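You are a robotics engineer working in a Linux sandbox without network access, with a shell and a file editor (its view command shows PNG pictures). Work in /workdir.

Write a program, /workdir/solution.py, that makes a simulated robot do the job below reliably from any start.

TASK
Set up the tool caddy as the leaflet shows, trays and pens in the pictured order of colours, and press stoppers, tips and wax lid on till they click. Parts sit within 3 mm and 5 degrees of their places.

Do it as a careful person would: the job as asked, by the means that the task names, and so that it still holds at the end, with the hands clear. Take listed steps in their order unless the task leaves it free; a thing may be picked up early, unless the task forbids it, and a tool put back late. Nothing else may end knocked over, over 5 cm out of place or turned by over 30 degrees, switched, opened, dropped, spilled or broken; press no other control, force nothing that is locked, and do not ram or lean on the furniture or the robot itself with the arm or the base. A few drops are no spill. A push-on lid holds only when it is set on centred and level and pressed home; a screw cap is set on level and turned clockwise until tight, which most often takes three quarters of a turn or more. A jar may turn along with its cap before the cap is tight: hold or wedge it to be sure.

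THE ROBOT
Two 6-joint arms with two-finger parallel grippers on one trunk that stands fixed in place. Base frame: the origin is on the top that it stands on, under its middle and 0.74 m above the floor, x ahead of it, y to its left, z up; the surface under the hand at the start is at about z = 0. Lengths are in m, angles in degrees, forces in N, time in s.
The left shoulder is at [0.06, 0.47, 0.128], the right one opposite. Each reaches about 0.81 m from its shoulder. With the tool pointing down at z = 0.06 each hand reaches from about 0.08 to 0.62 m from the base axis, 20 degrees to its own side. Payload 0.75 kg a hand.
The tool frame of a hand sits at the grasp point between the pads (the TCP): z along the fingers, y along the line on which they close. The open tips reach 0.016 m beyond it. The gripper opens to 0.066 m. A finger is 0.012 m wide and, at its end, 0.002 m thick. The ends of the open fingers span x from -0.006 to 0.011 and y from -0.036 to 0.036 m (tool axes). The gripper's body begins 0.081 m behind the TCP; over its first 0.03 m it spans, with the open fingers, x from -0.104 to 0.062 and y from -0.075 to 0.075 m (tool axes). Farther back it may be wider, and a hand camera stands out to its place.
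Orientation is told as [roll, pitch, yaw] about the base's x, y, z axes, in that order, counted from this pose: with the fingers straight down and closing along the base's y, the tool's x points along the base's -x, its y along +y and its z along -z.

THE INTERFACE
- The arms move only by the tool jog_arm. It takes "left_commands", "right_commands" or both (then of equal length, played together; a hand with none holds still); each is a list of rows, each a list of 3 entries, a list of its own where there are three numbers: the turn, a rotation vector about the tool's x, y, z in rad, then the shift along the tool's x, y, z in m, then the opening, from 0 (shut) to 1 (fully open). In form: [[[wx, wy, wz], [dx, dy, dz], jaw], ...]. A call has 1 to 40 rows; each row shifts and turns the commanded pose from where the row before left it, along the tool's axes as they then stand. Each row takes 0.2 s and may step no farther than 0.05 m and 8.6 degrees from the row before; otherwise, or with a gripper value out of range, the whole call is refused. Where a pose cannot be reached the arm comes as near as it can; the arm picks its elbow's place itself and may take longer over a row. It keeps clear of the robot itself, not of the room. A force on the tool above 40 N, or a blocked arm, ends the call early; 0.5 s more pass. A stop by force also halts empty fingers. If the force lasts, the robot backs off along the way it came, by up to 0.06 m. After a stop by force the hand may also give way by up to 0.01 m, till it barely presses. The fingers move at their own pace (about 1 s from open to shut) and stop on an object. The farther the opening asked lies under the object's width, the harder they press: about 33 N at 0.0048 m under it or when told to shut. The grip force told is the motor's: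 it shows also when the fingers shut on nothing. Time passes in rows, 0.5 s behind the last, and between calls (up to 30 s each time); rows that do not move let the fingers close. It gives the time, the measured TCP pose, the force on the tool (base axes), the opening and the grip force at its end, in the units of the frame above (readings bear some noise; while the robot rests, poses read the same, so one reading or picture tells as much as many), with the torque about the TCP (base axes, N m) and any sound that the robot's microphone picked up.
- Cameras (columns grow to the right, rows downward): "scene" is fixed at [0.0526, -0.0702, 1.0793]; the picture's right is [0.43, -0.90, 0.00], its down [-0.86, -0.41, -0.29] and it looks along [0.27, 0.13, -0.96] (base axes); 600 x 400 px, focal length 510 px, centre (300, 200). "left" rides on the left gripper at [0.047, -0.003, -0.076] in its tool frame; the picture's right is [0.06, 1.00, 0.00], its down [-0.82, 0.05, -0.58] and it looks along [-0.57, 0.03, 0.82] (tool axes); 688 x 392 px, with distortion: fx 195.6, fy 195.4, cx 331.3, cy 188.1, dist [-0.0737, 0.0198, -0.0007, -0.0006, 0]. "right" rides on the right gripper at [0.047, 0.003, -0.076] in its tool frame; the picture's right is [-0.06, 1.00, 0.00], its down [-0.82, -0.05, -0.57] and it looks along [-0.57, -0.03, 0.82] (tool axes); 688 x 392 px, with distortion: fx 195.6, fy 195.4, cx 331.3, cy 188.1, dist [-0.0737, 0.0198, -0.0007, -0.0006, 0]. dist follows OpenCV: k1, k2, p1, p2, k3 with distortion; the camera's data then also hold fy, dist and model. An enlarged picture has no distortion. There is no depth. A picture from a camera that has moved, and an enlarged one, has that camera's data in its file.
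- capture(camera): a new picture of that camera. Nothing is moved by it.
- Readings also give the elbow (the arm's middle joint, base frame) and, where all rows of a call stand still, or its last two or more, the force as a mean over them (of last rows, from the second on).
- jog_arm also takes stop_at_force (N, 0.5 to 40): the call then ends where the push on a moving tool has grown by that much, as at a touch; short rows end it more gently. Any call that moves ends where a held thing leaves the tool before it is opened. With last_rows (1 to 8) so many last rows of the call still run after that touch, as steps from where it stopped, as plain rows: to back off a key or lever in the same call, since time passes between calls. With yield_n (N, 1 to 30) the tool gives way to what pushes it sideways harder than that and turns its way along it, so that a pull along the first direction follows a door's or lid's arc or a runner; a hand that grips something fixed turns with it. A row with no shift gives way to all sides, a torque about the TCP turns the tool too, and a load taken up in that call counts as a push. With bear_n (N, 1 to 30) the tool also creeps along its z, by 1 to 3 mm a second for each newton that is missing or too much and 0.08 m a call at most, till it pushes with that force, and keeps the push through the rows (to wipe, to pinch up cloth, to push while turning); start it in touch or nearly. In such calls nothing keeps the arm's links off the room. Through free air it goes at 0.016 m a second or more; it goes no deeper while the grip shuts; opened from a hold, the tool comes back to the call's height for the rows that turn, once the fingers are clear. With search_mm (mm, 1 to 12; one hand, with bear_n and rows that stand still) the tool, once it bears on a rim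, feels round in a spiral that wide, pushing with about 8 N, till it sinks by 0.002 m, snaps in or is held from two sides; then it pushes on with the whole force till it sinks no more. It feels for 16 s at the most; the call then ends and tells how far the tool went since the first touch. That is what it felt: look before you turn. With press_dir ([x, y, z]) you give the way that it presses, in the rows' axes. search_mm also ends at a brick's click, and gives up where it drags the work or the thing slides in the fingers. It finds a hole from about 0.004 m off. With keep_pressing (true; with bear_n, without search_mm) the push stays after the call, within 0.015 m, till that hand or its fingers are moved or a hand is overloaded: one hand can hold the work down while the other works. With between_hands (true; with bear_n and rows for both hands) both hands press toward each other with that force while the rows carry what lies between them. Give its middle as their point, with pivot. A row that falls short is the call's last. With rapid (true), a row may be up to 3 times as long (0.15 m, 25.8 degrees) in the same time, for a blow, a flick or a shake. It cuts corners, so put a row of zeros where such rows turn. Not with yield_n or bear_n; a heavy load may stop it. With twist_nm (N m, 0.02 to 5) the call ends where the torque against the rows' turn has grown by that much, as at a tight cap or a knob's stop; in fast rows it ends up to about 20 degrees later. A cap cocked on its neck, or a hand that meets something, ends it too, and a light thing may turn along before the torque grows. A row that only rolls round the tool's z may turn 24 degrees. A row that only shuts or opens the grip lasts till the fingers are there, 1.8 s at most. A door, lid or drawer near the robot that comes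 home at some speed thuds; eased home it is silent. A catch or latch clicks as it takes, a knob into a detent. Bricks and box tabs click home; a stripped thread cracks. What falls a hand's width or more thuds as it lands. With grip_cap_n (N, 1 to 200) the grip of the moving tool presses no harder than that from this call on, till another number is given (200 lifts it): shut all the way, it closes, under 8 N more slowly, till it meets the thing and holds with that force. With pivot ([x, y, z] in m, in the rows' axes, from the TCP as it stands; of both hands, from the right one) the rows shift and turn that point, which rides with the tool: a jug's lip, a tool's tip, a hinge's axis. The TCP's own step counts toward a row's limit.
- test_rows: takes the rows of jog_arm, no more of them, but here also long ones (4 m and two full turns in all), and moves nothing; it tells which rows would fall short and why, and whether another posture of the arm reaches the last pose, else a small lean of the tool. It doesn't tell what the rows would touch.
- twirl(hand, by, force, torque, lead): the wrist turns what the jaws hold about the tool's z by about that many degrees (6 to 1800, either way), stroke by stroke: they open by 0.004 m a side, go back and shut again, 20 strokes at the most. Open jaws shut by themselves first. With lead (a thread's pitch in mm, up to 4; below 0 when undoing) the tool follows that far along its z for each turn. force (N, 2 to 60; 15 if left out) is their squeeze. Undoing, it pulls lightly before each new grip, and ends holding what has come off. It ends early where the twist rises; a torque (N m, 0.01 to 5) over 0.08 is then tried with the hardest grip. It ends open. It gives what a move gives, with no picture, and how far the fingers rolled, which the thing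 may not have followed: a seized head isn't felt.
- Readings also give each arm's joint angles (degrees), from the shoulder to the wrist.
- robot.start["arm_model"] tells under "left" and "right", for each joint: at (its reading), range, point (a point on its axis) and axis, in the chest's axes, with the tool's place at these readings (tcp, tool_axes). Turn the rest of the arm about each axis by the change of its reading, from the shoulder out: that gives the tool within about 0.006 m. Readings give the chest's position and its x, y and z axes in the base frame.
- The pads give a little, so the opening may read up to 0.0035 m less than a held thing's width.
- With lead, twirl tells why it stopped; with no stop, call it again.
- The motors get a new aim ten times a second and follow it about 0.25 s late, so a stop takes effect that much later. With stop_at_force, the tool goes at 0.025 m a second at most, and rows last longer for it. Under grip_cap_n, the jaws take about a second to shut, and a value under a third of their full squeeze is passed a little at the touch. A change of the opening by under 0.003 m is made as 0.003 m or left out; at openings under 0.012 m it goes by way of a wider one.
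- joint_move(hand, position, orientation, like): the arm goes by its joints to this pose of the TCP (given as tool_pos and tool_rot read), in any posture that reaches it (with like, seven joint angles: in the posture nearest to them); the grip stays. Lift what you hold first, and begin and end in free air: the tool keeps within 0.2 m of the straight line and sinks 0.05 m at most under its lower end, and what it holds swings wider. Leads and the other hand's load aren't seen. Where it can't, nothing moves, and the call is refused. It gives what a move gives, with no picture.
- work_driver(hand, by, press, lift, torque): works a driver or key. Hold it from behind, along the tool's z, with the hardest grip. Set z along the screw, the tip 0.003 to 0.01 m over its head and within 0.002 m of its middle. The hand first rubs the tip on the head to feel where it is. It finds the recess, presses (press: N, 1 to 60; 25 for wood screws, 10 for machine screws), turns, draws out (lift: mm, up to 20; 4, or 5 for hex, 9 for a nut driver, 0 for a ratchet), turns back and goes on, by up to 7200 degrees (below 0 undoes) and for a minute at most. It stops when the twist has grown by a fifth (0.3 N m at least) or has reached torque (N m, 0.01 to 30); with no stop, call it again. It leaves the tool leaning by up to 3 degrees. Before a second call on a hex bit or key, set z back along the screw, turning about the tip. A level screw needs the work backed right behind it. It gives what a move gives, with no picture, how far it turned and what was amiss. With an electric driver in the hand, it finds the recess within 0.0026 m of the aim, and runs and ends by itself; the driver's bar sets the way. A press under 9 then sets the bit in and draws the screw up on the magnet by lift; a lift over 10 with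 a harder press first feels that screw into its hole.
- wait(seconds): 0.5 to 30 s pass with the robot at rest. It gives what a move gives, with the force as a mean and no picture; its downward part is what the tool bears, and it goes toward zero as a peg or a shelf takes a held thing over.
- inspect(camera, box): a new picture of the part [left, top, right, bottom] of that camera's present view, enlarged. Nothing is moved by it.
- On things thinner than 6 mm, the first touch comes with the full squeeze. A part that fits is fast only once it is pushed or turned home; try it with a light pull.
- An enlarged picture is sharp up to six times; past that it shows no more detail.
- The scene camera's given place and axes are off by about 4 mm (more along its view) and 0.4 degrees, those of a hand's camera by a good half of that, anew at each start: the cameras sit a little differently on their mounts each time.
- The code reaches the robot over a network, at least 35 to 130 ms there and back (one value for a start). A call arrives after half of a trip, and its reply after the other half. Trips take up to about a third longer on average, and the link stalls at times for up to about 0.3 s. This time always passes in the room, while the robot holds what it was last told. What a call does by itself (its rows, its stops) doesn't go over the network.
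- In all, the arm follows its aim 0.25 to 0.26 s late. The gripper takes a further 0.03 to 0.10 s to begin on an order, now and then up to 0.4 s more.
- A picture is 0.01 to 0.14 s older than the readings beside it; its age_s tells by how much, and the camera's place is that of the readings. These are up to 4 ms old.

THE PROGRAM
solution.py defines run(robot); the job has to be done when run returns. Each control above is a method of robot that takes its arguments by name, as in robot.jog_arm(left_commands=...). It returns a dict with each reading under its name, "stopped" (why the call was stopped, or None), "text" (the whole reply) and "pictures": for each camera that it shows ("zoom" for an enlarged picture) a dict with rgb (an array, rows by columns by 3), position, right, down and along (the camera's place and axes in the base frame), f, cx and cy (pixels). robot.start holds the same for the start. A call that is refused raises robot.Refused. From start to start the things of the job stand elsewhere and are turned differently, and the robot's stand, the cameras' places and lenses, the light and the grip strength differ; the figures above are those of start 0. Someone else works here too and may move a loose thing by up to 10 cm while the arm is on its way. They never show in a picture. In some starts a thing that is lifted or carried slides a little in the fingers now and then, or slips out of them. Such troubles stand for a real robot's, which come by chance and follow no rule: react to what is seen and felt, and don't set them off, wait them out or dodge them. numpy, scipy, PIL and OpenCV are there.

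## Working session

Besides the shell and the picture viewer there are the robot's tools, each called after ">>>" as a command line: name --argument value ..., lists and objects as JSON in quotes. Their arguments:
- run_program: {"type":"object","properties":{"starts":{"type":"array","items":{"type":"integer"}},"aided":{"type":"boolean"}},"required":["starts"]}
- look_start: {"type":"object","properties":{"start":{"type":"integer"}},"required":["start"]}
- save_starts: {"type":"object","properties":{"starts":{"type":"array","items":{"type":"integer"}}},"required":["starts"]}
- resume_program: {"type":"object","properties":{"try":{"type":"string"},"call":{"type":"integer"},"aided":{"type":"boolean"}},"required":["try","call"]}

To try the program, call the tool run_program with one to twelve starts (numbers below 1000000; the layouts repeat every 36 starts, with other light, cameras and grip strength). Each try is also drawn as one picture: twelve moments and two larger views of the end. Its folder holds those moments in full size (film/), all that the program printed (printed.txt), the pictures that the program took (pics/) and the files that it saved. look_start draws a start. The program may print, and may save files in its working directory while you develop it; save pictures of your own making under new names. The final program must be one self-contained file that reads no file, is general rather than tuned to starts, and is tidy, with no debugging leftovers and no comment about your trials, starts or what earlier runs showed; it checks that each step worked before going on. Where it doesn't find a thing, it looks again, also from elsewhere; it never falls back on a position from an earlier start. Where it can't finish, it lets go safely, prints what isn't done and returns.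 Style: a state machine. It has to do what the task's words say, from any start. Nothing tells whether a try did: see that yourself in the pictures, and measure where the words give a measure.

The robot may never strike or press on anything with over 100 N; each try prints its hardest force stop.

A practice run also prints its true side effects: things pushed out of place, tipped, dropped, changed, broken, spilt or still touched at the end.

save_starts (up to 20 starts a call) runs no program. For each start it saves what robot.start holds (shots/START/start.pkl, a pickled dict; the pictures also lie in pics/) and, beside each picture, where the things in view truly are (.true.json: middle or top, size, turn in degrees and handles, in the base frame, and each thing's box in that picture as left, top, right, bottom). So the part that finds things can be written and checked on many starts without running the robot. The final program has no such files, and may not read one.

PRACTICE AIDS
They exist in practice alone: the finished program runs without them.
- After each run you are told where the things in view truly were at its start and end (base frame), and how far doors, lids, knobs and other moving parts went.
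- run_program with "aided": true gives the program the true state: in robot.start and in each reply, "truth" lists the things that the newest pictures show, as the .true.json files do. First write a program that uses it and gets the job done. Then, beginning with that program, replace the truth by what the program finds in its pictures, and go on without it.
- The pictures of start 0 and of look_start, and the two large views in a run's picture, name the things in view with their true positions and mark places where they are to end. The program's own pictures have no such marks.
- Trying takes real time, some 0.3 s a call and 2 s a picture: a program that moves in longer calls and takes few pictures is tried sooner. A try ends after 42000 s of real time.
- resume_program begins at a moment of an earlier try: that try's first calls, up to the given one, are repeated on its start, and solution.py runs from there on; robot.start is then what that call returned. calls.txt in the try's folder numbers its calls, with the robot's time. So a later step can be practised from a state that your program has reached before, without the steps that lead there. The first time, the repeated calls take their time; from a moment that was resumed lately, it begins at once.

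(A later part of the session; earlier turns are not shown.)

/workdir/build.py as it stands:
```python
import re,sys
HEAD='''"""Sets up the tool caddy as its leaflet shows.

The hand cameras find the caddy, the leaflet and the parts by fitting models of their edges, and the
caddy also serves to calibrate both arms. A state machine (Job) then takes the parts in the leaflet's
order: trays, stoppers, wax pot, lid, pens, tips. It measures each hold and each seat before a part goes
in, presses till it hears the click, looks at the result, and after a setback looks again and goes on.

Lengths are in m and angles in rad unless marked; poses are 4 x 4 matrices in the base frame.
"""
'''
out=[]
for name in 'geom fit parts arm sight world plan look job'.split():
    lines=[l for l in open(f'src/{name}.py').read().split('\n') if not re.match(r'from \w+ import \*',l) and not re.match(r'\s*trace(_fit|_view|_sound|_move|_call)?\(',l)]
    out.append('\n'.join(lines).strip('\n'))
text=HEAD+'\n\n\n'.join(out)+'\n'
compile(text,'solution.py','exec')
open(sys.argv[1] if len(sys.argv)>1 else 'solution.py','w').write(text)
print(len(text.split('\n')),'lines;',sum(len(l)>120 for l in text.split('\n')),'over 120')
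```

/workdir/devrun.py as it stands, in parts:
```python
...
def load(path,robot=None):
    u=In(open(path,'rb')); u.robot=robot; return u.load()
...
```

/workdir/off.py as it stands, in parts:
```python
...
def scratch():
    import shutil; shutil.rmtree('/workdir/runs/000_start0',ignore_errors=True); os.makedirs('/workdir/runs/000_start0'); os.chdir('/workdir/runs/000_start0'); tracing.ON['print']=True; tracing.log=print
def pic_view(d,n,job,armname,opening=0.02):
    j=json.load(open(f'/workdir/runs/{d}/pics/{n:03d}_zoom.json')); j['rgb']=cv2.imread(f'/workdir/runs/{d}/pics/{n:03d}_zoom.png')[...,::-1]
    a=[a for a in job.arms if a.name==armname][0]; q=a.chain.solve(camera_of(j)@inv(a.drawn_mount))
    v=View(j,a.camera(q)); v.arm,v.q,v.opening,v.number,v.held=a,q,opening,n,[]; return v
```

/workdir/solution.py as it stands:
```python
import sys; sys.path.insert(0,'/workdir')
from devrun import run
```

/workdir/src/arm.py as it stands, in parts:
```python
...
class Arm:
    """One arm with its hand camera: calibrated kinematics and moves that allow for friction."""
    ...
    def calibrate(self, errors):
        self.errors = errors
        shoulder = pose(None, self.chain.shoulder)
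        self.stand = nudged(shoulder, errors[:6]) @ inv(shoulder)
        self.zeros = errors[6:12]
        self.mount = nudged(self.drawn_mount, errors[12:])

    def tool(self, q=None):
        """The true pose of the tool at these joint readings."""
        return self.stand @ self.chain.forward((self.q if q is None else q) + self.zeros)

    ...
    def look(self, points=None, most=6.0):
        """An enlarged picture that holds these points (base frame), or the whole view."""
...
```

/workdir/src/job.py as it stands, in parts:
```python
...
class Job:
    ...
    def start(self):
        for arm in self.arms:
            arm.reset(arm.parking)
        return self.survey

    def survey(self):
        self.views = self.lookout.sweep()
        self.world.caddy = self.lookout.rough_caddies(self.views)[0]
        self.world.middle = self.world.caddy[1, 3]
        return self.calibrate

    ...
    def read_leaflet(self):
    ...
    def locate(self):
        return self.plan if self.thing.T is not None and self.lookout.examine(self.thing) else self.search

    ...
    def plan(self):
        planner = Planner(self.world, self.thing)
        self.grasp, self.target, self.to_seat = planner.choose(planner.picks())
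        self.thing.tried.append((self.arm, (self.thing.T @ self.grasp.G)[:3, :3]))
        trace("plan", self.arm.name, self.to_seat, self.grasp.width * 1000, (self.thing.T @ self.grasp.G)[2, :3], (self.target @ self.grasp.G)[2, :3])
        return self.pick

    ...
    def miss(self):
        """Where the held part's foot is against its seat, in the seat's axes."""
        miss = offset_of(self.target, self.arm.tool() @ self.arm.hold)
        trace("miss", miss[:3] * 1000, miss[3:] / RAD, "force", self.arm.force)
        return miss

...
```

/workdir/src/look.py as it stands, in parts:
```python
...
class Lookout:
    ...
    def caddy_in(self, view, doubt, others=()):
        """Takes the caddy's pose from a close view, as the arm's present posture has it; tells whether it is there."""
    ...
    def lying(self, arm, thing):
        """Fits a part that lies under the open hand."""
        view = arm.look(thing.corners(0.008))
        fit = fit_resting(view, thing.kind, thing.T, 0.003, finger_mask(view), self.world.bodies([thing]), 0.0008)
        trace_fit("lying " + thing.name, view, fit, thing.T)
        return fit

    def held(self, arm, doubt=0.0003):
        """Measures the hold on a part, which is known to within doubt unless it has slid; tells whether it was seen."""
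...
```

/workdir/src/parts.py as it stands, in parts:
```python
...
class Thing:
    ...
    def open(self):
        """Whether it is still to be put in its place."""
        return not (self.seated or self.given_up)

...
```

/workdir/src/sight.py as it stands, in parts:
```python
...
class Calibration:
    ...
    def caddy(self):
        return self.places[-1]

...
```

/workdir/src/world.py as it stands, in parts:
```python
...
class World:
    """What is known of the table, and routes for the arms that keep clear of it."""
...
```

```bash
cd /workdir && echo '{}' > conf.json && python build.py && python names.py solution.py | grep -v "unused local"; diff solution.py built_072.py; cp solution.py built_077.py; mkdir -p src_bak7 && cp src/*.py src_bak7/; grep -n "trace\b\|trace(\|trace_\|open(\|pickle" solution.py | grep -v np.trace | head
```

```text
2651 lines; 0 over 120
undefined set()
unused {'run'}
stored only set()
1697d1696
< LEANS = ((0,), (-10, 10))
1711,1712c1710,1711
< def grasps(kind, T, arms, grips=(), leans=(0,)):
<     """The ways to take hold of a part that rests at T: closing on a level line, or leaning round a lying cylinder."""
---
> def grasps(kind, T, arms, grips=()):
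>     """The ways to take hold of a part that rests at T, closing on a level line."""
1721c1720
<             lines = [rot(R[:, 2] * lean * RAD) @ unit(np.cross(R[:, 2], up)) for up in (Z, -Z) for lean in leans]
---
>             lines = [unit(np.cross(R[:, 2], Z)), unit(np.cross(Z, R[:, 2]))]
1723c1722
<             for tilt in np.arange(-45, 46, 15) if axis is None and upright else np.arange(-60, 61, 7.5):
---
>             for tilt in np.arange(-45, 46, 15) if len(lines) > 2 else np.arange(-60, 61, 7.5):
1799c1798
<     def reachable(self, grips=(), leans=(0,)):
---
>     def reachable(self, grips=()):
1803c1802
<                         for g in grasps(self.kind, T, self.world.arms, grips, leans))
---
>                         for g in grasps(self.kind, T, self.world.arms, grips))
1812c1811
<         """The grasps that work on the part where it lies, cheapest first; leaning or tight ones as a last resort."""
---
>         """The grasps that work on the part where it lies, cheapest first; tight ones only if there are no others."""
1814,1815c1813,1814
<         for care, leans in itertools.product((1.0, 0.6, 0.3), LEANS):
<             for cost, grasp in () if found else self.reachable(grips, leans):
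---
>         for care in (1.0, 0.6, 0.3):
>             for cost, grasp in () if found else self.reachable(grips):
702:    def open(self):
```

>>> run_program --starts '[6835,6872,6909,6946,6983,7020,7057,7094,7131,7168,7205,7242]'

```text
start 6835: the program ran to its end; ended at 1090 s after 670 calls; force stops 0; side effects: none; picture: runs/077_start6835/film.png
truly, at the start (base frame, m): tool caddy middle [0.4, 0.008, 0.017], turned -88.0 degrees; spouted tray middle [0.231, 0.07, 0.009], turned -106.0 degrees; spouted tray middle [0.416, 0.305, 0.009], turned 143.0 degrees; spouted tray middle [0.549, 0.316, 0.009], turned -87.0 degrees; spouted tray middle [0.301, 0.442, 0.009], turned 126.0 degrees; resin pen middle [0.316, -0.393, 0.019], turned -109.0 degrees; resin pen middle [0.348, -0.3, 0.019], turned -109.0 degrees; resin pen middle [0.331, -0.347, 0.019], turned -109.0 degrees; wax pot middle [0.204, -0.004, 0.011], turned -62.0 degrees; spout stopper middle [0.245, 0.209, 0.005], turned -169.0 degrees; spout stopper middle [0.417, 0.413, 0.005], turned -14.0 degrees; spout stopper middle [0.477, 0.199, 0.005], turned 119.0 degrees; spout stopper middle [0.151, 0.16, 0.005], turned 21.0 degrees; placer tip middle [0.391, -0.193, 0.007], turned 33.0 degrees; placer tip middle [0.212, -0.376, 0.007], turned 115.0 degrees; placer tip middle [0.462, -0.357, 0.007], turned 35.0 degrees
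truly, at the end (base frame, m): tool caddy middle [0.4, 0.008, 0.017], turned -88.0 degrees; spouted tray middle [0.371, 0.103, 0.021], turned -89.0 degrees; spouted tray middle [0.373, 0.04, 0.021], turned -88.0 degrees; spouted tray middle [0.375, -0.025, 0.021], turned -88.0 degrees; spouted tray middle [0.378, -0.089, 0.021], turned -88.0 degrees; resin pen middle [0.455, 0.107, 0.068], turned 132.0 degrees; resin pen middle [0.458, 0.046, 0.068], turned 131.0 degrees; resin pen middle [0.459, -0.013, 0.068], turned -169.0 degrees; wax pot middle [0.461, -0.086, 0.023], turned 93.0 degrees; spout stopper middle [0.412, -0.024, 0.029], turned 92.0 degrees; spout stopper middle [0.415, -0.088, 0.029], turned 92.0 degrees; spout stopper middle [0.41, 0.041, 0.029], turned 92.0 degrees; spout stopper middle [0.408, 0.104, 0.029], turned 92.0 degrees; placer tip middle [0.458, 0.046, 0.129], turned 92.0 degrees; placer tip middle [0.459, -0.013, 0.129], turned -89.0 degrees; placer tip middle [0.455, 0.107, 0.129], turned -88.0 degrees
The caddy is set up.

start 6872: the program ran to its end; ended at 939 s after 581 calls; force stops 0; side effects: none; picture: runs/077_start6872/film.png
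truly, at the start (base frame, m): tool caddy middle [0.33, 0.03, 0.017], turned -90.0 degrees; spouted tray middle [0.599, 0.337, 0.009], turned 11.0 degrees; spouted tray middle [0.461, 0.041, 0.009], turned 177.0 degrees; spouted tray middle [0.461, 0.347, 0.009], turned 17.0 degrees; spouted tray middle [0.334, 0.28, 0.009], turned -107.0 degrees; resin pen middle [0.298, -0.33, 0.019], turned -85.0 degrees; resin pen middle [0.29, -0.232, 0.019], turned -85.0 degrees; resin pen middle [0.294, -0.282, 0.019], turned -85.0 degrees; wax pot middle [0.381, -0.172, 0.011], turned -25.0 degrees; spout stopper middle [0.127, 0.068, 0.005], turned 98.0 degrees; spout stopper middle [0.249, 0.301, 0.005], turned -152.0 degrees; spout stopper middle [0.436, 0.204, 0.005], turned 30.0 degrees; spout stopper middle [0.181, 0.367, 0.005], turned 156.0 degrees; placer tip middle [0.163, -0.073, 0.007], turned -52.0 degrees; placer tip middle [0.573, -0.247, 0.007], turned -135.0 degrees; placer tip middle [0.426, -0.338, 0.007], turned -104.0 degrees
truly, at the end (base frame, m): tool caddy middle [0.33, 0.03, 0.017], turned -90.0 degrees; spouted tray middle [0.305, 0.126, 0.021], turned -90.0 degrees; spouted tray middle [0.305, 0.062, 0.021], turned -90.0 degrees; spouted tray middle [0.305, -0.002, 0.021], turned -90.0 degrees; spouted tray middle [0.305, -0.067, 0.021], turned -90.0 degrees; resin pen middle [0.388, 0.126, 0.068], turned 109.0 degrees; resin pen middle [0.389, 0.066, 0.068], turned 117.0 degrees; resin pen middle [0.388, 0.006, 0.068], turned 67.0 degrees; wax pot middle [0.388, -0.065, 0.023], turned -176.0 degrees; spout stopper middle [0.342, -0.067, 0.029], turned 90.0 degrees; spout stopper middle [0.342, 0.126, 0.029], turned 90.0 degrees; spout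 stopper middle [0.342, -0.003, 0.029], turned 90.0 degrees; spout stopper middle [0.342, 0.061, 0.029], turned 90.0 degrees; placer tip middle [0.389, 0.066, 0.129], turned -90.0 degrees; placer tip middle [0.388, 0.006, 0.129], turned -91.0 degrees; placer tip middle [0.388, 0.126, 0.129], turned -90.0 degrees
stopper of the blue tray: it has moved
The caddy is set up.

start 6909: the program ran to its end; ended at 1108 s after 691 calls; force stops 0; side effects: none; picture: runs/077_start6909/film.png
truly, at the start (base frame, m): tool caddy middle [0.33, -0.02, 0.017], turned -90.0 degrees; spouted tray middle [0.525, 0.274, 0.009], turned -17.0 degrees; spouted tray middle [0.399, 0.174, 0.009], turned -111.0 degrees; spouted tray middle [0.146, 0.206, 0.009], turned -32.0 degrees; spouted tray middle [0.249, 0.414, 0.009], turned -42.0 degrees; resin pen middle [0.216, -0.369, 0.019], turned -56.0 degrees; resin pen middle [0.16, -0.288, 0.019], turned -56.0 degrees; resin pen middle [0.188, -0.329, 0.019], turned -56.0 degrees; wax pot middle [0.162, 0.032, 0.011], turned -168.0 degrees; spout stopper middle [0.21, -0.003, 0.005], turned 7.0 degrees; spout stopper middle [0.448, -0.026, 0.005], turned -125.0 degrees; spout stopper middle [0.402, 0.375, 0.005], turned -115.0 degrees; spout stopper middle [0.338, 0.425, 0.005], turned 49.0 degrees; placer tip middle [0.404, -0.221, 0.007], turned 161.0 degrees; placer tip middle [0.3, -0.332, 0.007], turned 19.0 degrees; placer tip middle [0.422, -0.423, 0.007], turned 1.0 degrees
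truly, at the end (base frame, m): tool caddy middle [0.331, -0.02, 0.017], turned -90.0 degrees; spouted tray middle [0.304, 0.076, 0.021], turned -89.0 degrees; spouted tray middle [0.305, 0.012, 0.021], turned -90.0 degrees; spouted tray middle [0.304, -0.052, 0.021], turned -90.0 degrees; spouted tray middle [0.306, -0.116, 0.021], turned -90.0 degrees; resin pen middle [0.388, 0.076, 0.068], turned 77.0 degrees; resin pen middle [0.388, 0.017, 0.068], turned -151.0 degrees; resin pen middle [0.389, -0.044, 0.068], turned 119.0 degrees; wax pot middle [0.39, -0.116, 0.023], turned -66.0 degrees; spout stopper middle [0.341, -0.052, 0.029], turned 91.0 degrees; spout stopper middle [0.341, 0.077, 0.029], turned 91.0 degrees; spout stopper middle [0.343, -0.115, 0.029], turned 90.0 degrees; spout stopper middle [0.342, 0.012, 0.029], turned 91.0 degrees; placer tip middle [0.388, 0.017, 0.129], turned -90.0 degrees; placer tip middle [0.389, -0.044, 0.129], turned -88.0 degrees; placer tip middle [0.388, 0.076, 0.129], turned 91.0 degrees
stopper of the green tray: the fingers didn't close on it
The caddy is set up.

start 6946: the program ran to its end; ended at 873 s after 553 calls; force stops 0; side effects: none; picture: runs/077_start6946/film.png
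truly, at the start (base frame, m): tool caddy middle [0.329, -0.013, 0.017], turned -95.0 degrees; spouted tray middle [0.126, 0.055, 0.009], turned -175.0 degrees; spouted tray middle [0.406, 0.17, 0.009], turned -94.0 degrees; spouted tray middle [0.51, 0.304, 0.009], turned -33.0 degrees; spouted tray middle [0.15, 0.204, 0.009], turned 166.0 degrees; resin pen middle [0.341, -0.385, 0.019], turned -83.0 degrees; resin pen middle [0.33, -0.288, 0.019], turned -83.0 degrees; resin pen middle [0.336, -0.337, 0.019], turned -83.0 degrees; wax pot middle [0.147, -0.179, 0.011], turned 123.0 degrees; spout stopper middle [0.358, 0.402, 0.005], turned 174.0 degrees; spout stopper middle [0.262, 0.199, 0.005], turned 65.0 degrees; spout stopper middle [0.281, 0.355, 0.005], turned -121.0 degrees; spout stopper middle [0.385, 0.242, 0.005], turned -161.0 degrees; placer tip middle [0.207, -0.098, 0.007], turned -20.0 degrees; placer tip middle [0.377, -0.439, 0.007], turned 92.0 degrees; placer tip middle [0.449, -0.327, 0.007], turned -7.0 degrees
truly, at the end (base frame, m): tool caddy middle [0.329, -0.013, 0.017], turned -95.0 degrees; spouted tray middle [0.311, 0.085, 0.021], turned -95.0 degrees; spouted tray middle [0.306, 0.021, 0.021], turned -94.0 degrees; spouted tray middle [0.301, -0.043, 0.021], turned -95.0 degrees; spouted tray middle [0.296, -0.106, 0.021], turned -95.0 degrees; resin pen middle [0.395, 0.078, 0.068], turned 87.0 degrees; resin pen middle [0.389, 0.019, 0.068], turned 95.0 degrees; resin pen middle [0.385, -0.041, 0.068], turned 47.0 degrees; wax pot middle [0.379, -0.112, 0.023], turned 133.0 degrees; spout stopper middle [0.333, -0.109, 0.029], turned 85.0 degrees; spout stopper middle [0.338, -0.046, 0.029], turned 85.0 degrees; spout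 stopper middle [0.348, 0.082, 0.029], turned 85.0 degrees; spout stopper middle [0.343, 0.018, 0.029], turned 85.0 degrees; placer tip middle [0.385, -0.041, 0.129], turned -95.0 degrees; placer tip middle [0.395, 0.078, 0.129], turned -96.0 degrees; placer tip middle [0.39, 0.019, 0.129], turned -94.0 degrees
The caddy is set up.

start 6983: the program ran to its end; ended at 1042 s after 662 calls; force stops 0; side effects: none; picture: runs/077_start6983/film.png
truly, at the start (base frame, m): tool caddy middle [0.33, -0.02, 0.017], turned -90.0 degrees; spouted tray middle [0.341, 0.37, 0.009], turned 22.0 degrees; spouted tray middle [0.549, 0.23, 0.009], turned -25.0 degrees; spouted tray middle [0.467, 0.365, 0.009], turned -150.0 degrees; spouted tray middle [0.418, 0.256, 0.009], turned 112.0 degrees; resin pen middle [0.312, -0.418, 0.019], turned -94.0 degrees; resin pen middle [0.32, -0.321, 0.019], turned -94.0 degrees; resin pen middle [0.316, -0.37, 0.019], turned -94.0 degrees; wax pot middle [0.337, -0.215, 0.011], turned 34.0 degrees; spout stopper middle [0.288, 0.16, 0.005], turned 13.0 degrees; spout stopper middle [0.246, 0.261, 0.005], turned 137.0 degrees; spout stopper middle [0.353, 0.14, 0.005], turned -49.0 degrees; spout stopper middle [0.104, 0.102, 0.005], turned 68.0 degrees; placer tip middle [0.169, -0.049, 0.007], turned 169.0 degrees; placer tip middle [0.46, -0.347, 0.007], turned -121.0 degrees; placer tip middle [0.181, -0.244, 0.007], turned 38.0 degrees
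truly, at the end (base frame, m): tool caddy middle [0.332, -0.02, 0.017], turned -91.0 degrees; spouted tray middle [0.306, 0.076, 0.021], turned -91.0 degrees; spouted tray middle [0.306, 0.013, 0.021], turned -91.0 degrees; spouted tray middle [0.306, -0.052, 0.021], turned -91.0 degrees; spouted tray middle [0.305, -0.115, 0.021], turned -91.0 degrees; resin pen middle [0.391, 0.075, 0.068], turned 102.0 degrees; resin pen middle [0.39, 0.016, 0.068], turned 84.0 degrees; resin pen middle [0.389, -0.044, 0.068], turned 54.0 degrees; wax pot middle [0.389, -0.117, 0.023], turned -99.0 degrees; spout stopper middle [0.343, -0.052, 0.029], turned 89.0 degrees; spout stopper middle [0.343, 0.012, 0.029], turned 89.0 degrees; spout stopper middle [0.343, 0.075, 0.029], turned 89.0 degrees; spout stopper middle [0.342, -0.115, 0.029], turned 89.0 degrees; placer tip middle [0.39, 0.016, 0.129], turned 88.0 degrees; placer tip middle [0.391, 0.075, 0.129], turned -91.0 degrees; placer tip middle [0.389, -0.044, 0.129], turned -92.0 degrees
stopper of the pink tray: it has moved
The caddy is set up.

start 7020: the program ran to its end; ended at 955 s after 607 calls; force stops 0; side effects: none; picture: runs/077_start7020/film.png
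truly, at the start (base frame, m): tool caddy middle [0.334, 0.006, 0.017], turned -91.0 degrees; spouted tray middle [0.258, 0.269, 0.009], turned 154.0 degrees; spouted tray middle [0.12, 0.113, 0.009], turned -9.0 degrees; spouted tray middle [0.379, 0.41, 0.009], turned 52.0 degrees; spouted tray middle [0.469, 0.205, 0.009], turned 5.0 degrees; resin pen middle [0.252, -0.351, 0.019], turned -80.0 degrees; resin pen middle [0.236, -0.255, 0.019], turned -80.0 degrees; resin pen middle [0.244, -0.304, 0.019], turned -80.0 degrees; wax pot middle [0.193, -0.163, 0.011], turned 42.0 degrees; spout stopper middle [0.385, 0.303, 0.005], turned 79.0 degrees; spout stopper middle [0.155, 0.299, 0.005], turned -133.0 degrees; spout stopper middle [0.546, 0.283, 0.005], turned -39.0 degrees; spout stopper middle [0.395, 0.175, 0.005], turned 30.0 degrees; placer tip middle [0.362, -0.171, 0.007], turned 131.0 degrees; placer tip middle [0.355, -0.292, 0.007], turned -114.0 degrees; placer tip middle [0.359, -0.443, 0.007], turned 107.0 degrees
truly, at the end (base frame, m): tool caddy middle [0.334, 0.006, 0.017], turned -91.0 degrees; spouted tray middle [0.311, 0.102, 0.021], turned -92.0 degrees; spouted tray middle [0.31, 0.038, 0.021], turned -92.0 degrees; spouted tray middle [0.308, -0.025, 0.021], turned -91.0 degrees; spouted tray middle [0.307, -0.09, 0.021], turned -92.0 degrees; resin pen middle [0.394, 0.1, 0.068], turned 92.0 degrees; resin pen middle [0.393, 0.04, 0.068], turned -143.0 degrees; resin pen middle [0.392, -0.02, 0.068], turned 169.0 degrees; wax pot middle [0.39, -0.092, 0.023], turned -110.0 degrees; spout stopper middle [0.348, 0.101, 0.029], turned 89.0 degrees; spout stopper middle [0.347, 0.037, 0.029], turned 89.0 degrees; spout stopper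 middle [0.344, -0.091, 0.029], turned 89.0 degrees; spout stopper middle [0.345, -0.026, 0.029], turned 89.0 degrees; placer tip middle [0.393, 0.04, 0.129], turned -92.0 degrees; placer tip middle [0.392, -0.02, 0.129], turned -92.0 degrees; placer tip middle [0.394, 0.1, 0.129], turned -91.0 degrees
The caddy is set up.

start 7057: the program ran to its end; ended at 1161 s after 693 calls; force stops 0; side effects: none; picture: runs/077_start7057/film.png
truly, at the start (base frame, m): tool caddy middle [0.377, -0.056, 0.017], turned -99.0 degrees; spouted tray middle [0.231, 0.185, 0.009], turned -145.0 degrees; spouted tray middle [0.161, 0.319, 0.009], turned -149.0 degrees; spouted tray middle [0.38, 0.291, 0.009], turned 156.0 degrees; spouted tray middle [0.146, -0.026, 0.009], turned 82.0 degrees; resin pen middle [0.222, -0.356, 0.019], turned -52.0 degrees; resin pen middle [0.161, -0.28, 0.019], turned -52.0 degrees; resin pen middle [0.192, -0.319, 0.019], turned -52.0 degrees; wax pot middle [0.129, -0.106, 0.011], turned 152.0 degrees; spout stopper middle [0.446, 0.366, 0.005], turned -164.0 degrees; spout stopper middle [0.417, 0.209, 0.005], turned 31.0 degrees; spout stopper middle [0.31, 0.244, 0.005], turned 169.0 degrees; spout stopper middle [0.356, 0.144, 0.005], turned 145.0 degrees; placer tip middle [0.21, -0.108, 0.007], turned -48.0 degrees; placer tip middle [0.372, -0.427, 0.007], turned -1.0 degrees; placer tip middle [0.349, -0.294, 0.007], turned -134.0 degrees
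truly, at the end (base frame, m): tool caddy middle [0.376, -0.055, 0.017], turned -99.0 degrees; spouted tray middle [0.367, 0.043, 0.021], turned -99.0 degrees; spouted tray middle [0.356, -0.02, 0.021], turned -99.0 degrees; spouted tray middle [0.346, -0.083, 0.021], turned -99.0 degrees; spouted tray middle [0.336, -0.146, 0.021], turned -99.0 degrees; resin pen middle [0.449, 0.031, 0.068], turned 104.0 degrees; resin pen middle [0.439, -0.029, 0.068], turned 92.0 degrees; resin pen middle [0.43, -0.088, 0.068], turned 60.0 degrees; wax pot middle [0.419, -0.16, 0.023], turned 96.0 degrees; spout stopper middle [0.373, -0.152, 0.029], turned 81.0 degrees; spout stopper middle [0.393, -0.026, 0.029], turned 81.0 degrees; spout stopper middle [0.383, -0.089, 0.029], turned 81.0 degrees; spout stopper middle [0.403, 0.038, 0.029], turned 81.0 degrees; placer tip middle [0.43, -0.088, 0.129], turned -98.0 degrees; placer tip middle [0.449, 0.03, 0.129], turned -101.0 degrees; placer tip middle [0.439, -0.029, 0.129], turned -98.0 degrees
stopper of the blue tray: it has moved
The caddy is set up.

start 7094: the program ran to its end; ended at 1029 s after 634 calls; force stops 0; side effects: none; picture: runs/077_start7094/film.png
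truly, at the start (base frame, m): tool caddy middle [0.349, -0.027, 0.017], turned -92.0 degrees; spouted tray middle [0.382, 0.427, 0.009], turned -54.0 degrees; spouted tray middle [0.219, 0.173, 0.009], turned 8.0 degrees; spouted tray middle [0.626, 0.252, 0.009], turned 124.0 degrees; spouted tray middle [0.172, 0.042, 0.009], turned -85.0 degrees; resin pen middle [0.242, -0.365, 0.019], turned -89.0 degrees; resin pen middle [0.24, -0.267, 0.019], turned -89.0 degrees; resin pen middle [0.241, -0.317, 0.019], turned -89.0 degrees; wax pot middle [0.196, -0.169, 0.011], turned -74.0 degrees; spout stopper middle [0.473, 0.225, 0.005], turned 123.0 degrees; spout stopper middle [0.295, 0.273, 0.005], turned 56.0 degrees; spout stopper middle [0.297, 0.369, 0.005], turned 62.0 degrees; spout stopper middle [0.403, 0.156, 0.005], turned -137.0 degrees; placer tip middle [0.47, -0.004, 0.007], turned -161.0 degrees; placer tip middle [0.555, -0.378, 0.007], turned -164.0 degrees; placer tip middle [0.421, -0.272, 0.007], turned -159.0 degrees
truly, at the end (base frame, m): tool caddy middle [0.349, -0.026, 0.017], turned -92.0 degrees; spouted tray middle [0.327, 0.07, 0.021], turned -91.0 degrees; spouted tray middle [0.325, 0.007, 0.021], turned -92.0 degrees; spouted tray middle [0.323, -0.058, 0.021], turned -92.0 degrees; spouted tray middle [0.321, -0.122, 0.021], turned -91.0 degrees; resin pen middle [0.41, 0.067, 0.068], turned 127.0 degrees; resin pen middle [0.409, 0.008, 0.068], turned -148.0 degrees; resin pen middle [0.406, -0.052, 0.068], turned -156.0 degrees; wax pot middle [0.404, -0.125, 0.023], turned 165.0 degrees; spout stopper middle [0.364, 0.069, 0.029], turned 89.0 degrees; spout stopper middle [0.358, -0.123, 0.029], turned 89.0 degrees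; spout stopper middle [0.362, 0.005, 0.029], turned 88.0 degrees; spout stopper middle [0.36, -0.059, 0.029], turned 89.0 degrees; placer tip middle [0.406, -0.052, 0.129], turned -93.0 degrees; placer tip middle [0.411, 0.067, 0.129], turned -92.0 degrees; placer tip middle [0.409, 0.008, 0.129], turned -91.0 degrees
lid of the wax pot: it has moved
The caddy is set up.

start 7131: the program ran to its end; ended at 1020 s after 638 calls; force stops 0; side effects: none; picture: runs/077_start7131/film.png
truly, at the start (base frame, m): tool caddy middle [0.226, -0.001, 0.017], turned 165.0 degrees; spouted tray middle [0.232, 0.266, 0.009], turned 126.0 degrees; spouted tray middle [0.374, 0.442, 0.009], turned 18.0 degrees; spouted tray middle [0.231, 0.41, 0.009], turned -35.0 degrees; spouted tray middle [0.374, 0.18, 0.009], turned 63.0 degrees; resin pen middle [0.264, -0.363, 0.019], turned -60.0 degrees; resin pen middle [0.215, -0.278, 0.019], turned -60.0 degrees; resin pen middle [0.24, -0.322, 0.019], turned -60.0 degrees; wax pot middle [0.435, -0.066, 0.011], turned -177.0 degrees; spout stopper middle [0.653, 0.159, 0.005], turned -53.0 degrees; spout stopper middle [0.421, 0.089, 0.005], turned 77.0 degrees; spout stopper middle [0.584, 0.316, 0.005], turned 75.0 degrees; spout stopper middle [0.519, 0.312, 0.005], turned 34.0 degrees; placer tip middle [0.338, -0.166, 0.007], turned 146.0 degrees; placer tip middle [0.415, -0.416, 0.007], turned -138.0 degrees; placer tip middle [0.497, -0.377, 0.007], turned -83.0 degrees
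truly, at the end (base frame, m): tool caddy middle [0.226, -0.002, 0.017], turned 165.0 degrees; spouted tray middle [0.325, -0.003, 0.021], turned 165.0 degrees; spouted tray middle [0.264, 0.014, 0.021], turned 165.0 degrees; spouted tray middle [0.202, 0.031, 0.021], turned 165.0 degrees; spouted tray middle [0.14, 0.048, 0.021], turned 165.0 degrees; resin pen middle [0.303, -0.083, 0.068], turned -88.0 degrees; resin pen middle [0.245, -0.067, 0.068], turned 51.0 degrees; resin pen middle [0.187, -0.052, 0.068], turned 92.0 degrees; wax pot middle [0.118, -0.032, 0.023], turned 14.0 degrees; spout stopper middle [0.13, 0.012, 0.029], turned -15.0 degrees; spout stopper middle [0.192, -0.004, 0.029], turned -15.0 degrees; spout stopper middle [0.316, -0.038, 0.029], turned -15.0 degrees; spout stopper middle [0.254, -0.021, 0.029], turned -15.0 degrees; placer tip middle [0.245, -0.068, 0.13], turned -16.0 degrees; placer tip middle [0.187, -0.052, 0.129], turned -17.0 degrees; placer tip middle [0.303, -0.083, 0.129], turned 165.0 degrees
stopper of the blue tray: it has moved
The caddy is set up.

start 7168: the program ran to its end; ended at 966 s after 604 calls; force stops 0; side effects: none; picture: runs/077_start7168/film.png
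truly, at the start (base frame, m): tool caddy middle [0.314, -0.059, 0.017], turned -90.0 degrees; spouted tray middle [0.4, 0.243, 0.009], turned 52.0 degrees; spouted tray middle [0.284, 0.277, 0.009], turned 132.0 degrees; spouted tray middle [0.406, 0.355, 0.009], turned -162.0 degrees; spouted tray middle [0.158, 0.17, 0.009], turned -86.0 degrees; resin pen middle [0.417, -0.405, 0.019], turned -63.0 degrees; resin pen middle [0.373, -0.317, 0.019], turned -63.0 degrees; resin pen middle [0.396, -0.362, 0.019], turned -63.0 degrees; wax pot middle [0.443, -0.185, 0.011], turned -20.0 degrees; spout stopper middle [0.336, 0.41, 0.005], turned -13.0 degrees; spout stopper middle [0.22, 0.422, 0.005], turned -119.0 degrees; spout stopper middle [0.408, 0.147, 0.005], turned -10.0 degrees; spout stopper middle [0.548, 0.33, 0.005], turned 37.0 degrees; placer tip middle [0.177, -0.198, 0.007], turned 97.0 degrees; placer tip middle [0.229, -0.332, 0.007], turned -93.0 degrees; placer tip middle [0.266, -0.292, 0.007], turned 77.0 degrees
truly, at the end (base frame, m): tool caddy middle [0.314, -0.059, 0.017], turned -90.0 degrees; spouted tray middle [0.288, 0.038, 0.021], turned -90.0 degrees; spouted tray middle [0.288, -0.027, 0.021], turned -90.0 degrees; spouted tray middle [0.287, -0.09, 0.021], turned -90.0 degrees; spouted tray middle [0.288, -0.154, 0.021], turned -90.0 degrees; resin pen middle [0.373, 0.037, 0.068], turned -156.0 degrees; resin pen middle [0.372, -0.024, 0.068], turned -141.0 degrees; resin pen middle [0.372, -0.083, 0.068], turned 176.0 degrees; wax pot middle [0.371, -0.155, 0.023], turned -28.0 degrees; spout stopper middle [0.325, -0.154, 0.029], turned -90.0 degrees; spout stopper middle [0.325, -0.027, 0.029], turned 90.0 degrees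; spout stopper middle [0.324, -0.09, 0.029], turned 90.0 degrees; spout stopper middle [0.325, 0.037, 0.029], turned 90.0 degrees; placer tip middle [0.372, -0.083, 0.129], turned -90.0 degrees; placer tip middle [0.373, 0.037, 0.129], turned 91.0 degrees; placer tip middle [0.372, -0.024, 0.129], turned -91.0 degrees
The caddy is set up.

start 7205: the program ran to its end; ended at 1191 s after 760 calls; force stops 0; side effects: none; picture: runs/077_start7205/film.png
truly, at the start (base frame, m): tool caddy middle [0.241, 0.197, 0.017], turned 1.0 degrees; spouted tray middle [0.23, 0.511, 0.009], turned -115.0 degrees; spouted tray middle [0.395, 0.51, 0.009], turned -6.0 degrees; spouted tray middle [0.463, 0.608, 0.009], turned 106.0 degrees; spouted tray middle [0.03, 0.27, 0.009], turned 175.0 degrees; resin pen middle [0.239, -0.12, 0.019], turned -102.0 degrees; resin pen middle [0.26, -0.024, 0.019], turned -102.0 degrees; resin pen middle [0.249, -0.073, 0.019], turned -102.0 degrees; wax pot middle [0.4, 0.072, 0.011], turned 0.0 degrees; spout stopper middle [0.276, 0.416, 0.005], turned -124.0 degrees; spout stopper middle [0.37, 0.704, 0.005], turned -179.0 degrees; spout stopper middle [0.205, 0.385, 0.005], turned 51.0 degrees; placer tip middle [0.341, 0.333, 0.007], turned -120.0 degrees; placer tip middle [0.334, -0.175, 0.007], turned 175.0 degrees; placer tip middle [0.466, -0.158, 0.007], turned 17.0 degrees; wax pot lid middle [0.295, 0.049, 0.006], turned -42.0 degrees
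truly, at the end (base frame, m): tool caddy middle [0.291, 0.223, 0.017], turned 0.0 degrees; spouted tray middle [0.195, 0.197, 0.021], turned 0.0 degrees; spouted tray middle [0.26, 0.197, 0.021], turned 0.0 degrees; spouted tray middle [0.323, 0.196, 0.021], turned 0.0 degrees; spouted tray middle [0.388, 0.196, 0.021], turned 0.0 degrees; resin pen middle [0.196, 0.281, 0.068], turned 157.0 degrees; resin pen middle [0.255, 0.281, 0.068], turned 155.0 degrees; resin pen middle [0.315, 0.281, 0.068], turned 137.0 degrees; wax pot middle [0.387, 0.28, 0.023], turned -84.0 degrees; spout stopper middle [0.323, 0.233, 0.029], turned 180.0 degrees; spout stopper middle [0.195, 0.234, 0.029], turned 180.0 degrees; spout stopper middle [0.388, 0.233, 0.029], turned 0.0 degrees; spout stopper middle [0.26, 0.234, 0.029], turned 180.0 degrees; placer tip middle [0.196, 0.281, 0.129], turned 179.0 degrees; placer tip middle [0.255, 0.281, 0.129], turned 179.0 degrees; placer tip middle [0.315, 0.281, 0.129], turned -179.0 degrees
green tray: it doesn't go home
The caddy is set up.

start 7242: the program ran to its end; ended at 1166 s after 681 calls; force stops 0; side effects: none; picture: runs/077_start7242/film.png
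truly, at the start (base frame, m): tool caddy middle [0.312, 0.035, 0.017], turned -11.0 degrees; spouted tray middle [0.285, 0.214, 0.009], turned 172.0 degrees; spouted tray middle [0.432, 0.211, 0.009], turned 174.0 degrees; spouted tray middle [0.312, 0.363, 0.009], turned -34.0 degrees; spouted tray middle [0.087, 0.159, 0.009], turned 132.0 degrees; resin pen middle [0.379, -0.352, 0.019], turned -104.0 degrees; resin pen middle [0.402, -0.257, 0.019], turned -104.0 degrees; resin pen middle [0.39, -0.305, 0.019], turned -104.0 degrees; wax pot middle [0.121, -0.078, 0.011], turned 154.0 degrees; spout stopper middle [0.351, 0.225, 0.005], turned 101.0 degrees; spout stopper middle [0.355, 0.177, 0.005], turned -2.0 degrees; spout stopper middle [0.418, 0.355, 0.005], turned -55.0 degrees; spout stopper middle [0.203, 0.369, 0.005], turned -78.0 degrees; placer tip middle [0.263, -0.103, 0.007], turned -49.0 degrees; placer tip middle [0.166, -0.187, 0.007], turned 154.0 degrees; placer tip middle [0.49, -0.297, 0.007], turned 69.0 degrees
truly, at the end (base frame, m): tool caddy middle [0.312, 0.034, 0.017], turned -11.0 degrees; spouted tray middle [0.213, 0.026, 0.021], turned -11.0 degrees; spouted tray middle [0.275, 0.014, 0.021], turned -11.0 degrees; spouted tray middle [0.339, 0.003, 0.021], turned -11.0 degrees; spouted tray middle [0.401, -0.009, 0.021], turned -11.0 degrees; resin pen middle [0.229, 0.109, 0.068], turned -152.0 degrees; resin pen middle [0.288, 0.098, 0.068], turned -136.0 degrees; resin pen middle [0.347, 0.086, 0.068], turned 178.0 degrees; wax pot middle [0.418, 0.073, 0.023], turned 174.0 degrees; spout stopper middle [0.221, 0.062, 0.029], turned -11.0 degrees; spout stopper middle [0.282, 0.051, 0.029], turned -11.0 degrees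; spout stopper middle [0.346, 0.039, 0.029], turned -11.0 degrees; spout stopper middle [0.408, 0.028, 0.029], turned -11.0 degrees; placer tip middle [0.347, 0.086, 0.129], turned 167.0 degrees; placer tip middle [0.288, 0.098, 0.13], turned -11.0 degrees; placer tip middle [0.229, 0.109, 0.129], turned 169.0 degrees
The caddy is set up.
```

```bash
cd /workdir && sed -n 70,190p runs/077_start7205/calls.txt | tr '\n' ';' | sed 's/ s jog_arm/j/g; s/ s inspect/I/g'; echo; python - <<'E'
import glob,cv2,numpy as np,os
fs=sorted(glob.glob('/workdir/runs/077_start7205/pics/*_zoom.png'))
print(len(fs))
sel=fs[40:76]
ims=[]
for k,f in enumerate(sel):
    im=cv2.resize(cv2.imread(f),(300,170)); cv2.putText(im,f'{40+k}:'+os.path.basename(f)[:3],(3,16),0,0.5,(0,255,255),1); ims.append(im)
cv2.imwrite('/workdir/v/a.png',np.vstack([np.hstack(ims[i:i+6]) for i in range(0,36,6)]))
E
```

```text
70 118.6j;71 121.2j;72 121.2I;73 153.5j;74 153.6I;75 158.3j;76 158.3I;77 159.7j;78 160.8j;79 162.0j;80 163.5j;81 163.6I;82 169.4j;83 169.5I;84 169.6I;85 169.7I;86 171.0j;87 172.4j;88 173.7j;89 175.1j;90 176.4j;91 177.8j;92 179.3j;93 180.3j;94 180.3I;95 182.6j;96 182.6I;97 182.7I;98 182.8I;99 184.2j;100 185.5j;101 186.9j;102 188.2j;103 189.6j;104 190.9j;105 192.5j;106 193.4j;107 193.5I;108 195.4j;109 195.5I;110 195.6I;111 195.6I;112 197.0j;113 198.3j;114 199.5j;115 200.8j;116 202.2j;117 203.3j;118 204.9j;119 205.8j;120 205.9I;121 208.1j;122 208.2I;123 208.2I;124 208.3I;125 209.7j;126 211.0j;127 212.4j;128 213.7j;129 215.1j;130 216.4j;131 217.6j;132 219.1j;133 220.1j;134 220.1I;135 222.4j;136 222.4I;137 228.1j;138 228.2I;139 229.8j;140 230.9j;141 231.9j;142 233.4j;143 237.7j;144 237.7I;145 239.2j;146 239.2I;147 241.1j;148 241.2I;149 243.2j;150 243.4I;151 253.4j;152 254.3j;153 254.3I;154 255.7j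;155 257.1j;156 258.4j;157 259.6j;158 261.1j;159 261.2I;160 265.8j;161 265.9I;162 265.9I;163 266.0I;164 267.4j;165 268.7j;166 270.3j;167 271.6j;168 273.0j;169 274.3j;170 275.5j;171 277.0j;172 278.0j;173 279.0j;174 280.5j;175 283.0j;176 283.1I;177 285.8j;178 285.8I;179 291.8j;180 291.8I;181 293.0j;182 294.2j;183 295.5j;184 296.9j;185 298.2j;186 299.4j;187 300.9j;188 301.0I;189 304.2j;190 304.2I;
221
```

View /workdir/v/a.png

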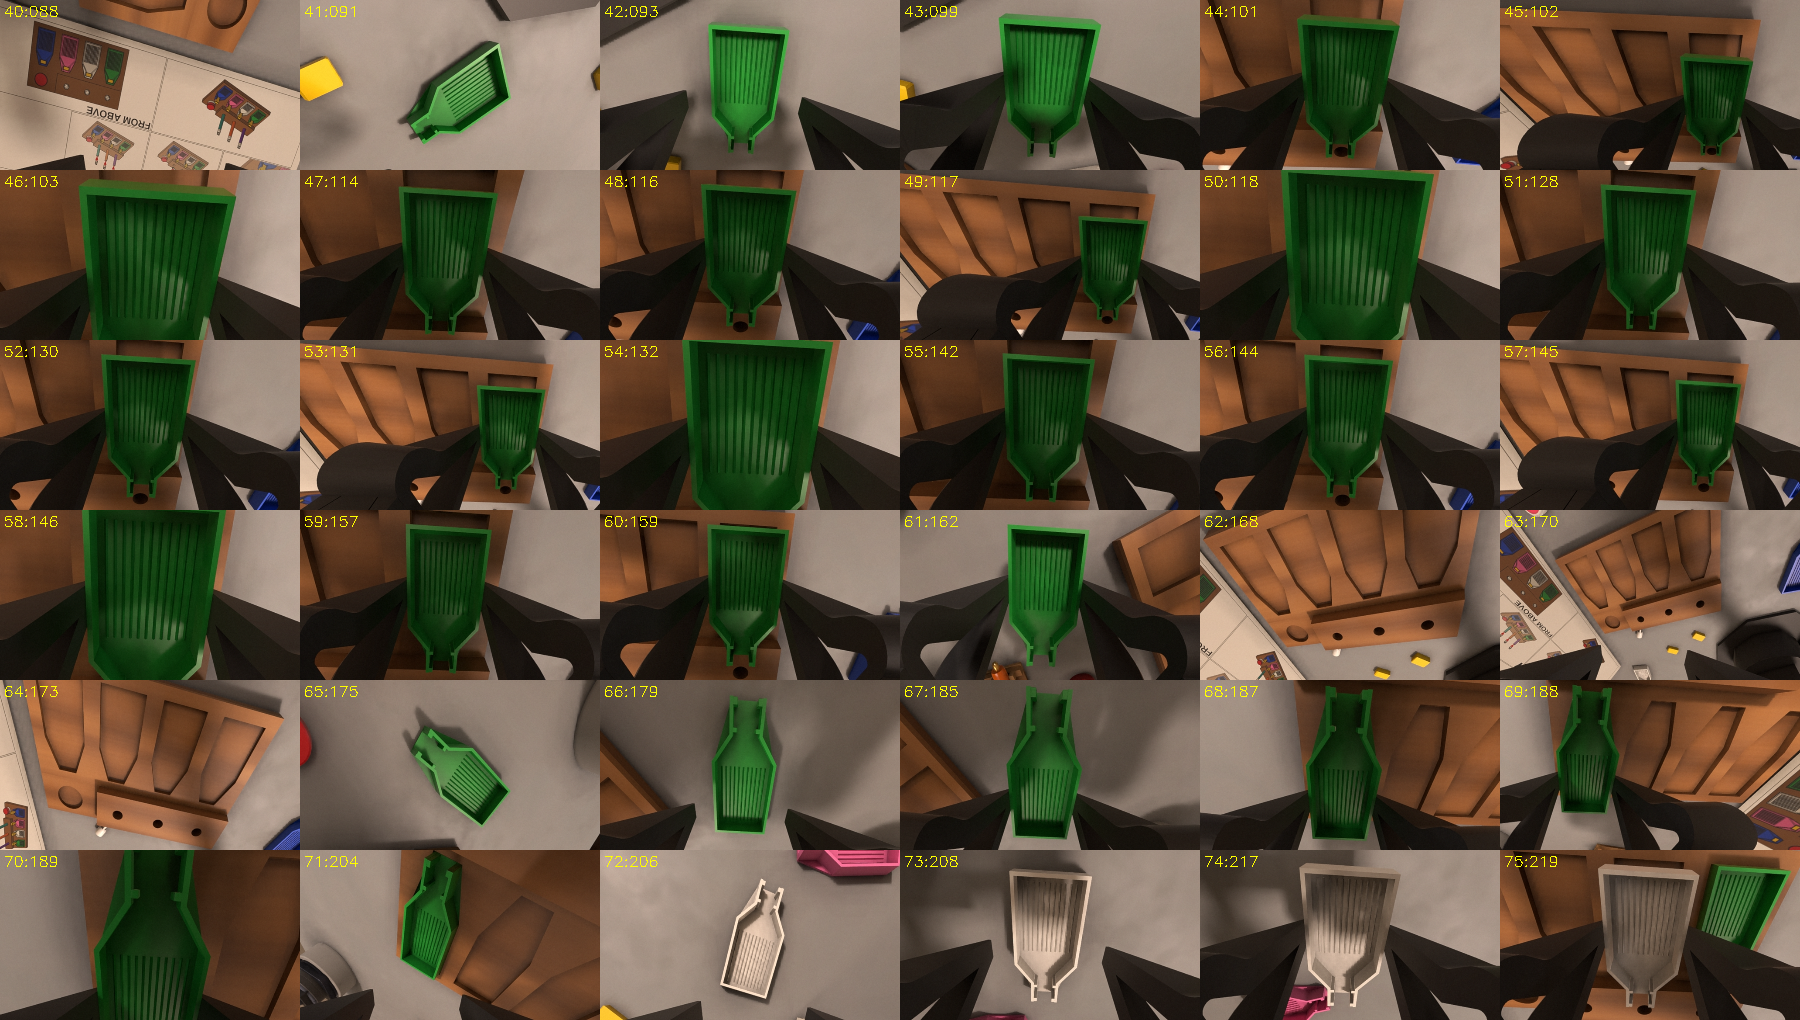

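```bash
cd /workdir && cat > t76.py <<'E'
from off import *
import arm as A, world as W
D='077_start7205'
class R: pass
r=R(); r.start=pickle.load(open('/workdir/shots/7205/start.pkl','rb'))
job=Job(r); w=job.world
ns=sorted(int(os.path.basename(f)[:3]) for f in glob.glob(f'/workdir/runs/{D}/pics/*_zoom.png')); queue=list(ns)
def zoom(self,box=None):
    n=queue.pop(0); v=pic_view(D,n,job,self.name,self.width); self.q=v.q
    v.held=[(self.thing.kind.shape,self.tool(v.q)@self.hold)] if self.thing else []
    return v
A.Arm.zoom=zoom; A.Arm.look=zoom
W.World.reach=lambda self,arm,goal,opening=None: goal is not None
scratch()
job.survey(); job.calibrate(); print(queue[:3]); job.read_leaflet()
print(queue[:3],w.wall,w.middle)
t=w.things[0]; job.thing=t; job.locate(); job.plan(); a=job.arm; a.width=0.06
fit=job.lookout.lying(a,t); t.T=fit.T
a.width=0.0445; a.thing=t; a.hold=inv(job.grasp.G); job.lookout.held(a,0.002)
for k in range(4):
    job.lookout.held(a); job.lookout.caddy_in(a.look(),0.003); job.lookout.caddy_in(a.look(),0.001); job.aim(); print('caddy',w.caddy[:3,3]*1000)
    n=queue[0]; job.lookout.held(a); job.miss()
    v=pic_view(D,n,job,a.name,a.width); v.held=[(t.kind.shape,a.tool(v.q)@a.hold)]; c=w.caddy; job.lookout.caddy_in(v,0.002); job.aim(); job.miss(); w.caddy=c
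E
ls shots | tr '\n' ' ' | cut -c1-200
```

```text
0 1 10 11 12 13 14 15 16 17 18 19 2 20 21 22 23 24 25 26 27 28 29 3 30 31 32 33 34 35 4 5 6 7 8 9 
```

>>> save_starts --starts '[7205]'

```text
shots/7205: start.pkl, pics/000_scene.true.json, pics/000_right.true.json, pics/000_left.true.json
```

```bash
cd /workdir && python t76.py 2>&1 | grep -v "found" | tail -70
```

```text
    . fit 042_calibrate 0.83 [-7.7 22.0 -19.8][-0.1 2.0 1.0]
    . fit 045_calibrate 0.96 [0.7 5.8 3.5][-3.1 -0.6 -0.2]
    . fit 048_calibrate 0.96 [-2.1 1.0 -9.0][-3.1 -2.4 -2.4]
    . fit 050_calibrate 0.94 [-2.5 0.7 1.1][-0.3 -0.3 -0.4]
    . fit 054_calibrate 0.97 [-25.6 17.4 -7.0][1.6 3.6 0.9]
    . fit 057_calibrate 0.89 [4.4 -3.5 1.7][-0.3 0.2 0.3]
    . fit 060_calibrate 0.94 [-0.2 -1.5 -0.9][-0.2 0.0 -0.1]
    . fit 062_calibrate 0.92 [1.4 -0.1 1.7][-0.2 0.0 -0.0]
    . leaflet 0.71 [461.5 234.0 6.6]
    . wall 8.68 0.75 705.98
    . fit 065_calibrate 0.91 [0.3 1.8 -1.6][0.5 -0.1 0.2]
    . fit 067_calibrate 0.94 [-0.8 -1.2 -0.8][-0.3 0.2 -0.1]
    . fit 070_calibrate 0.90 [-0.7 -0.6 0.2][-0.2 0.0 -0.0]
    . fit 073_calibrate 0.95 [-0.4 0.8 -0.7][0.1 0.1 0.0]
    . fit 077_calibrate 0.95 [0.9 2.6 1.4][0.3 -0.1 0.0]
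    . fit 079_calibrate 0.96 [-0.8 0.1 -0.4][-0.0 0.1 0.0]
    . fit 082_calibrate 0.97 [-0.4 0.6 0.6][0.0 0.2 0.1]
    . fit 084_calibrate 0.83 [50.9 30.5 -3.1][-1.8 -0.3 -2.2]
    . leaflet 0.69 [461.9 236.9 6.6]
    . wall 8.68 0.79 703.39
    . zeros [0.4 0.1 -0.0 -0.6 -3.5 -1.6] [-0.2 -0.0 -0.2 0.9 -3.4 -0.9] caddy [303.4 230.1]
[88, 91, 93]
    . orders 88 (['green', 'white', 'pink', 'blue'], np.float32(1.0)) (['purple', 'orange', 'teal'], np.float32(1.0))
[91, 93, 99] 0.7033928253918018 0.14249999999999996
    . examine green tray 91 2.10/0.89 1.90/0.90
    . fit 091_examine-green-tray 0.89 [-0.4 0.9 -0.6][0.1 -0.3 -0.1]
    . plan left True 45.20 [0.0 0.0 -1.0] [0.0 -0.0 -1.0]
    . fit 093_lying-green-tray 0.97 [0.9 -0.3 0.1][-0.1 -0.1 0.1]
    . fit 099_held-green-tray 0.96 [0.1 0.6 -0.1][0.0 0.4 0.1]
    . fit 101_held-green-tray 0.95 [0.0 0.0 0.0][-0.0 -0.1 -0.0]
    . fit 102_caddy 0.68 [-1.1 1.1 -0.3][0.0 -0.1 1.3]
    . fit 103_caddy 0.88 [0.0 -0.0 -0.1][-0.1 -0.1 0.0]
caddy [302.2973 231.2447  -0.3601]
    . fit 114_held-green-tray 0.61 [0.0 0.1 0.1][0.3 -0.2 -0.4]
    . fit 114_slid-green-tray 0.93 [0.0 1.3 1.6][6.7 -0.1 0.1]
    . miss [0.1 0.2 5.1] [6.3 -0.3 -0.2] force [0.0 0.2 0.0]
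    . fit 114_caddy 0.70 [-0.5 0.3 -0.1][0.0 0.0 -0.1]
    . miss [0.6 -0.3 5.3] [6.3 -0.3 -0.1] force [0.0 0.2 0.0]
    . fit 116_held-green-tray 0.94 [-0.0 -0.1 0.0][-0.2 0.0 -0.0]
    . fit 117_caddy 0.71 [-0.3 0.4 -0.3][0.1 0.1 -0.2]
    . fit 118_caddy 0.93 [-0.0 -0.0 0.1][0.1 -0.1 0.0]
caddy [301.9924 231.6781  -0.4766]
    . fit 128_held-green-tray 0.96 [-0.0 0.2 0.7][1.0 -0.1 0.2]
    . miss [1.7 -2.6 6.3] [0.3 -0.3 0.3] force [0.0 0.2 0.0]
    . fit 128_caddy 0.74 [-0.1 -0.2 0.1][-0.2 0.0 -0.3]
    . miss [1.9 -3.0 6.1] [0.5 -0.3 0.6] force [0.0 0.2 0.0]
    . fit 130_held-green-tray 0.96 [0.0 0.0 -0.0][0.0 -0.1 0.0]
    . fit 131_caddy 0.71 [0.0 0.8 -0.1][-0.1 0.0 -0.4]
    . fit 132_caddy 0.92 [-0.0 -0.0 0.2][0.1 -0.0 -0.0]
caddy [302.0003 232.4416  -0.4356]
    . fit 142_held-green-tray 0.80 [0.1 -0.2 -0.2][0.8 -0.2 -0.3]
    . fit 142_slid-green-tray 0.94 [0.1 0.7 1.2][4.3 -0.1 -0.2]
    . miss [0.8 -0.8 5.4] [3.8 -0.2 -0.4] force [0.0 0.2 0.0]
    . fit 142_caddy 0.68 [-0.2 -0.9 -0.1][-0.0 -0.0 0.2]
    . miss [1.0 0.4 5.5] [3.8 -0.2 -0.6] force [0.0 0.2 0.0]
    . fit 144_held-green-tray 0.94 [0.0 0.0 -0.0][0.1 0.0 -0.0]
    . fit 145_caddy 0.70 [0.1 -0.1 -0.4][-0.1 0.0 -0.0]
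    . fit 146_caddy 0.94 [0.0 -0.0 0.3][0.1 -0.0 -0.0]
caddy [302.14   232.3373  -0.5131]
    . fit 157_held-green-tray 0.74 [0.1 -0.2 -0.3][0.7 0.0 -0.4]
    . fit 157_slid-green-tray 0.96 [0.0 0.9 1.6][5.7 0.1 -0.1]
    . miss [0.4 -0.5 5.7] [5.3 0.2 -0.2] force [0.0 0.2 0.0]
    . fit 157_caddy 0.71 [-0.2 0.2 0.0][0.0 0.1 -0.1]
    . miss [0.7 -0.9 5.5] [5.3 0.1 -0.1] force [0.0 0.2 0.0]
```

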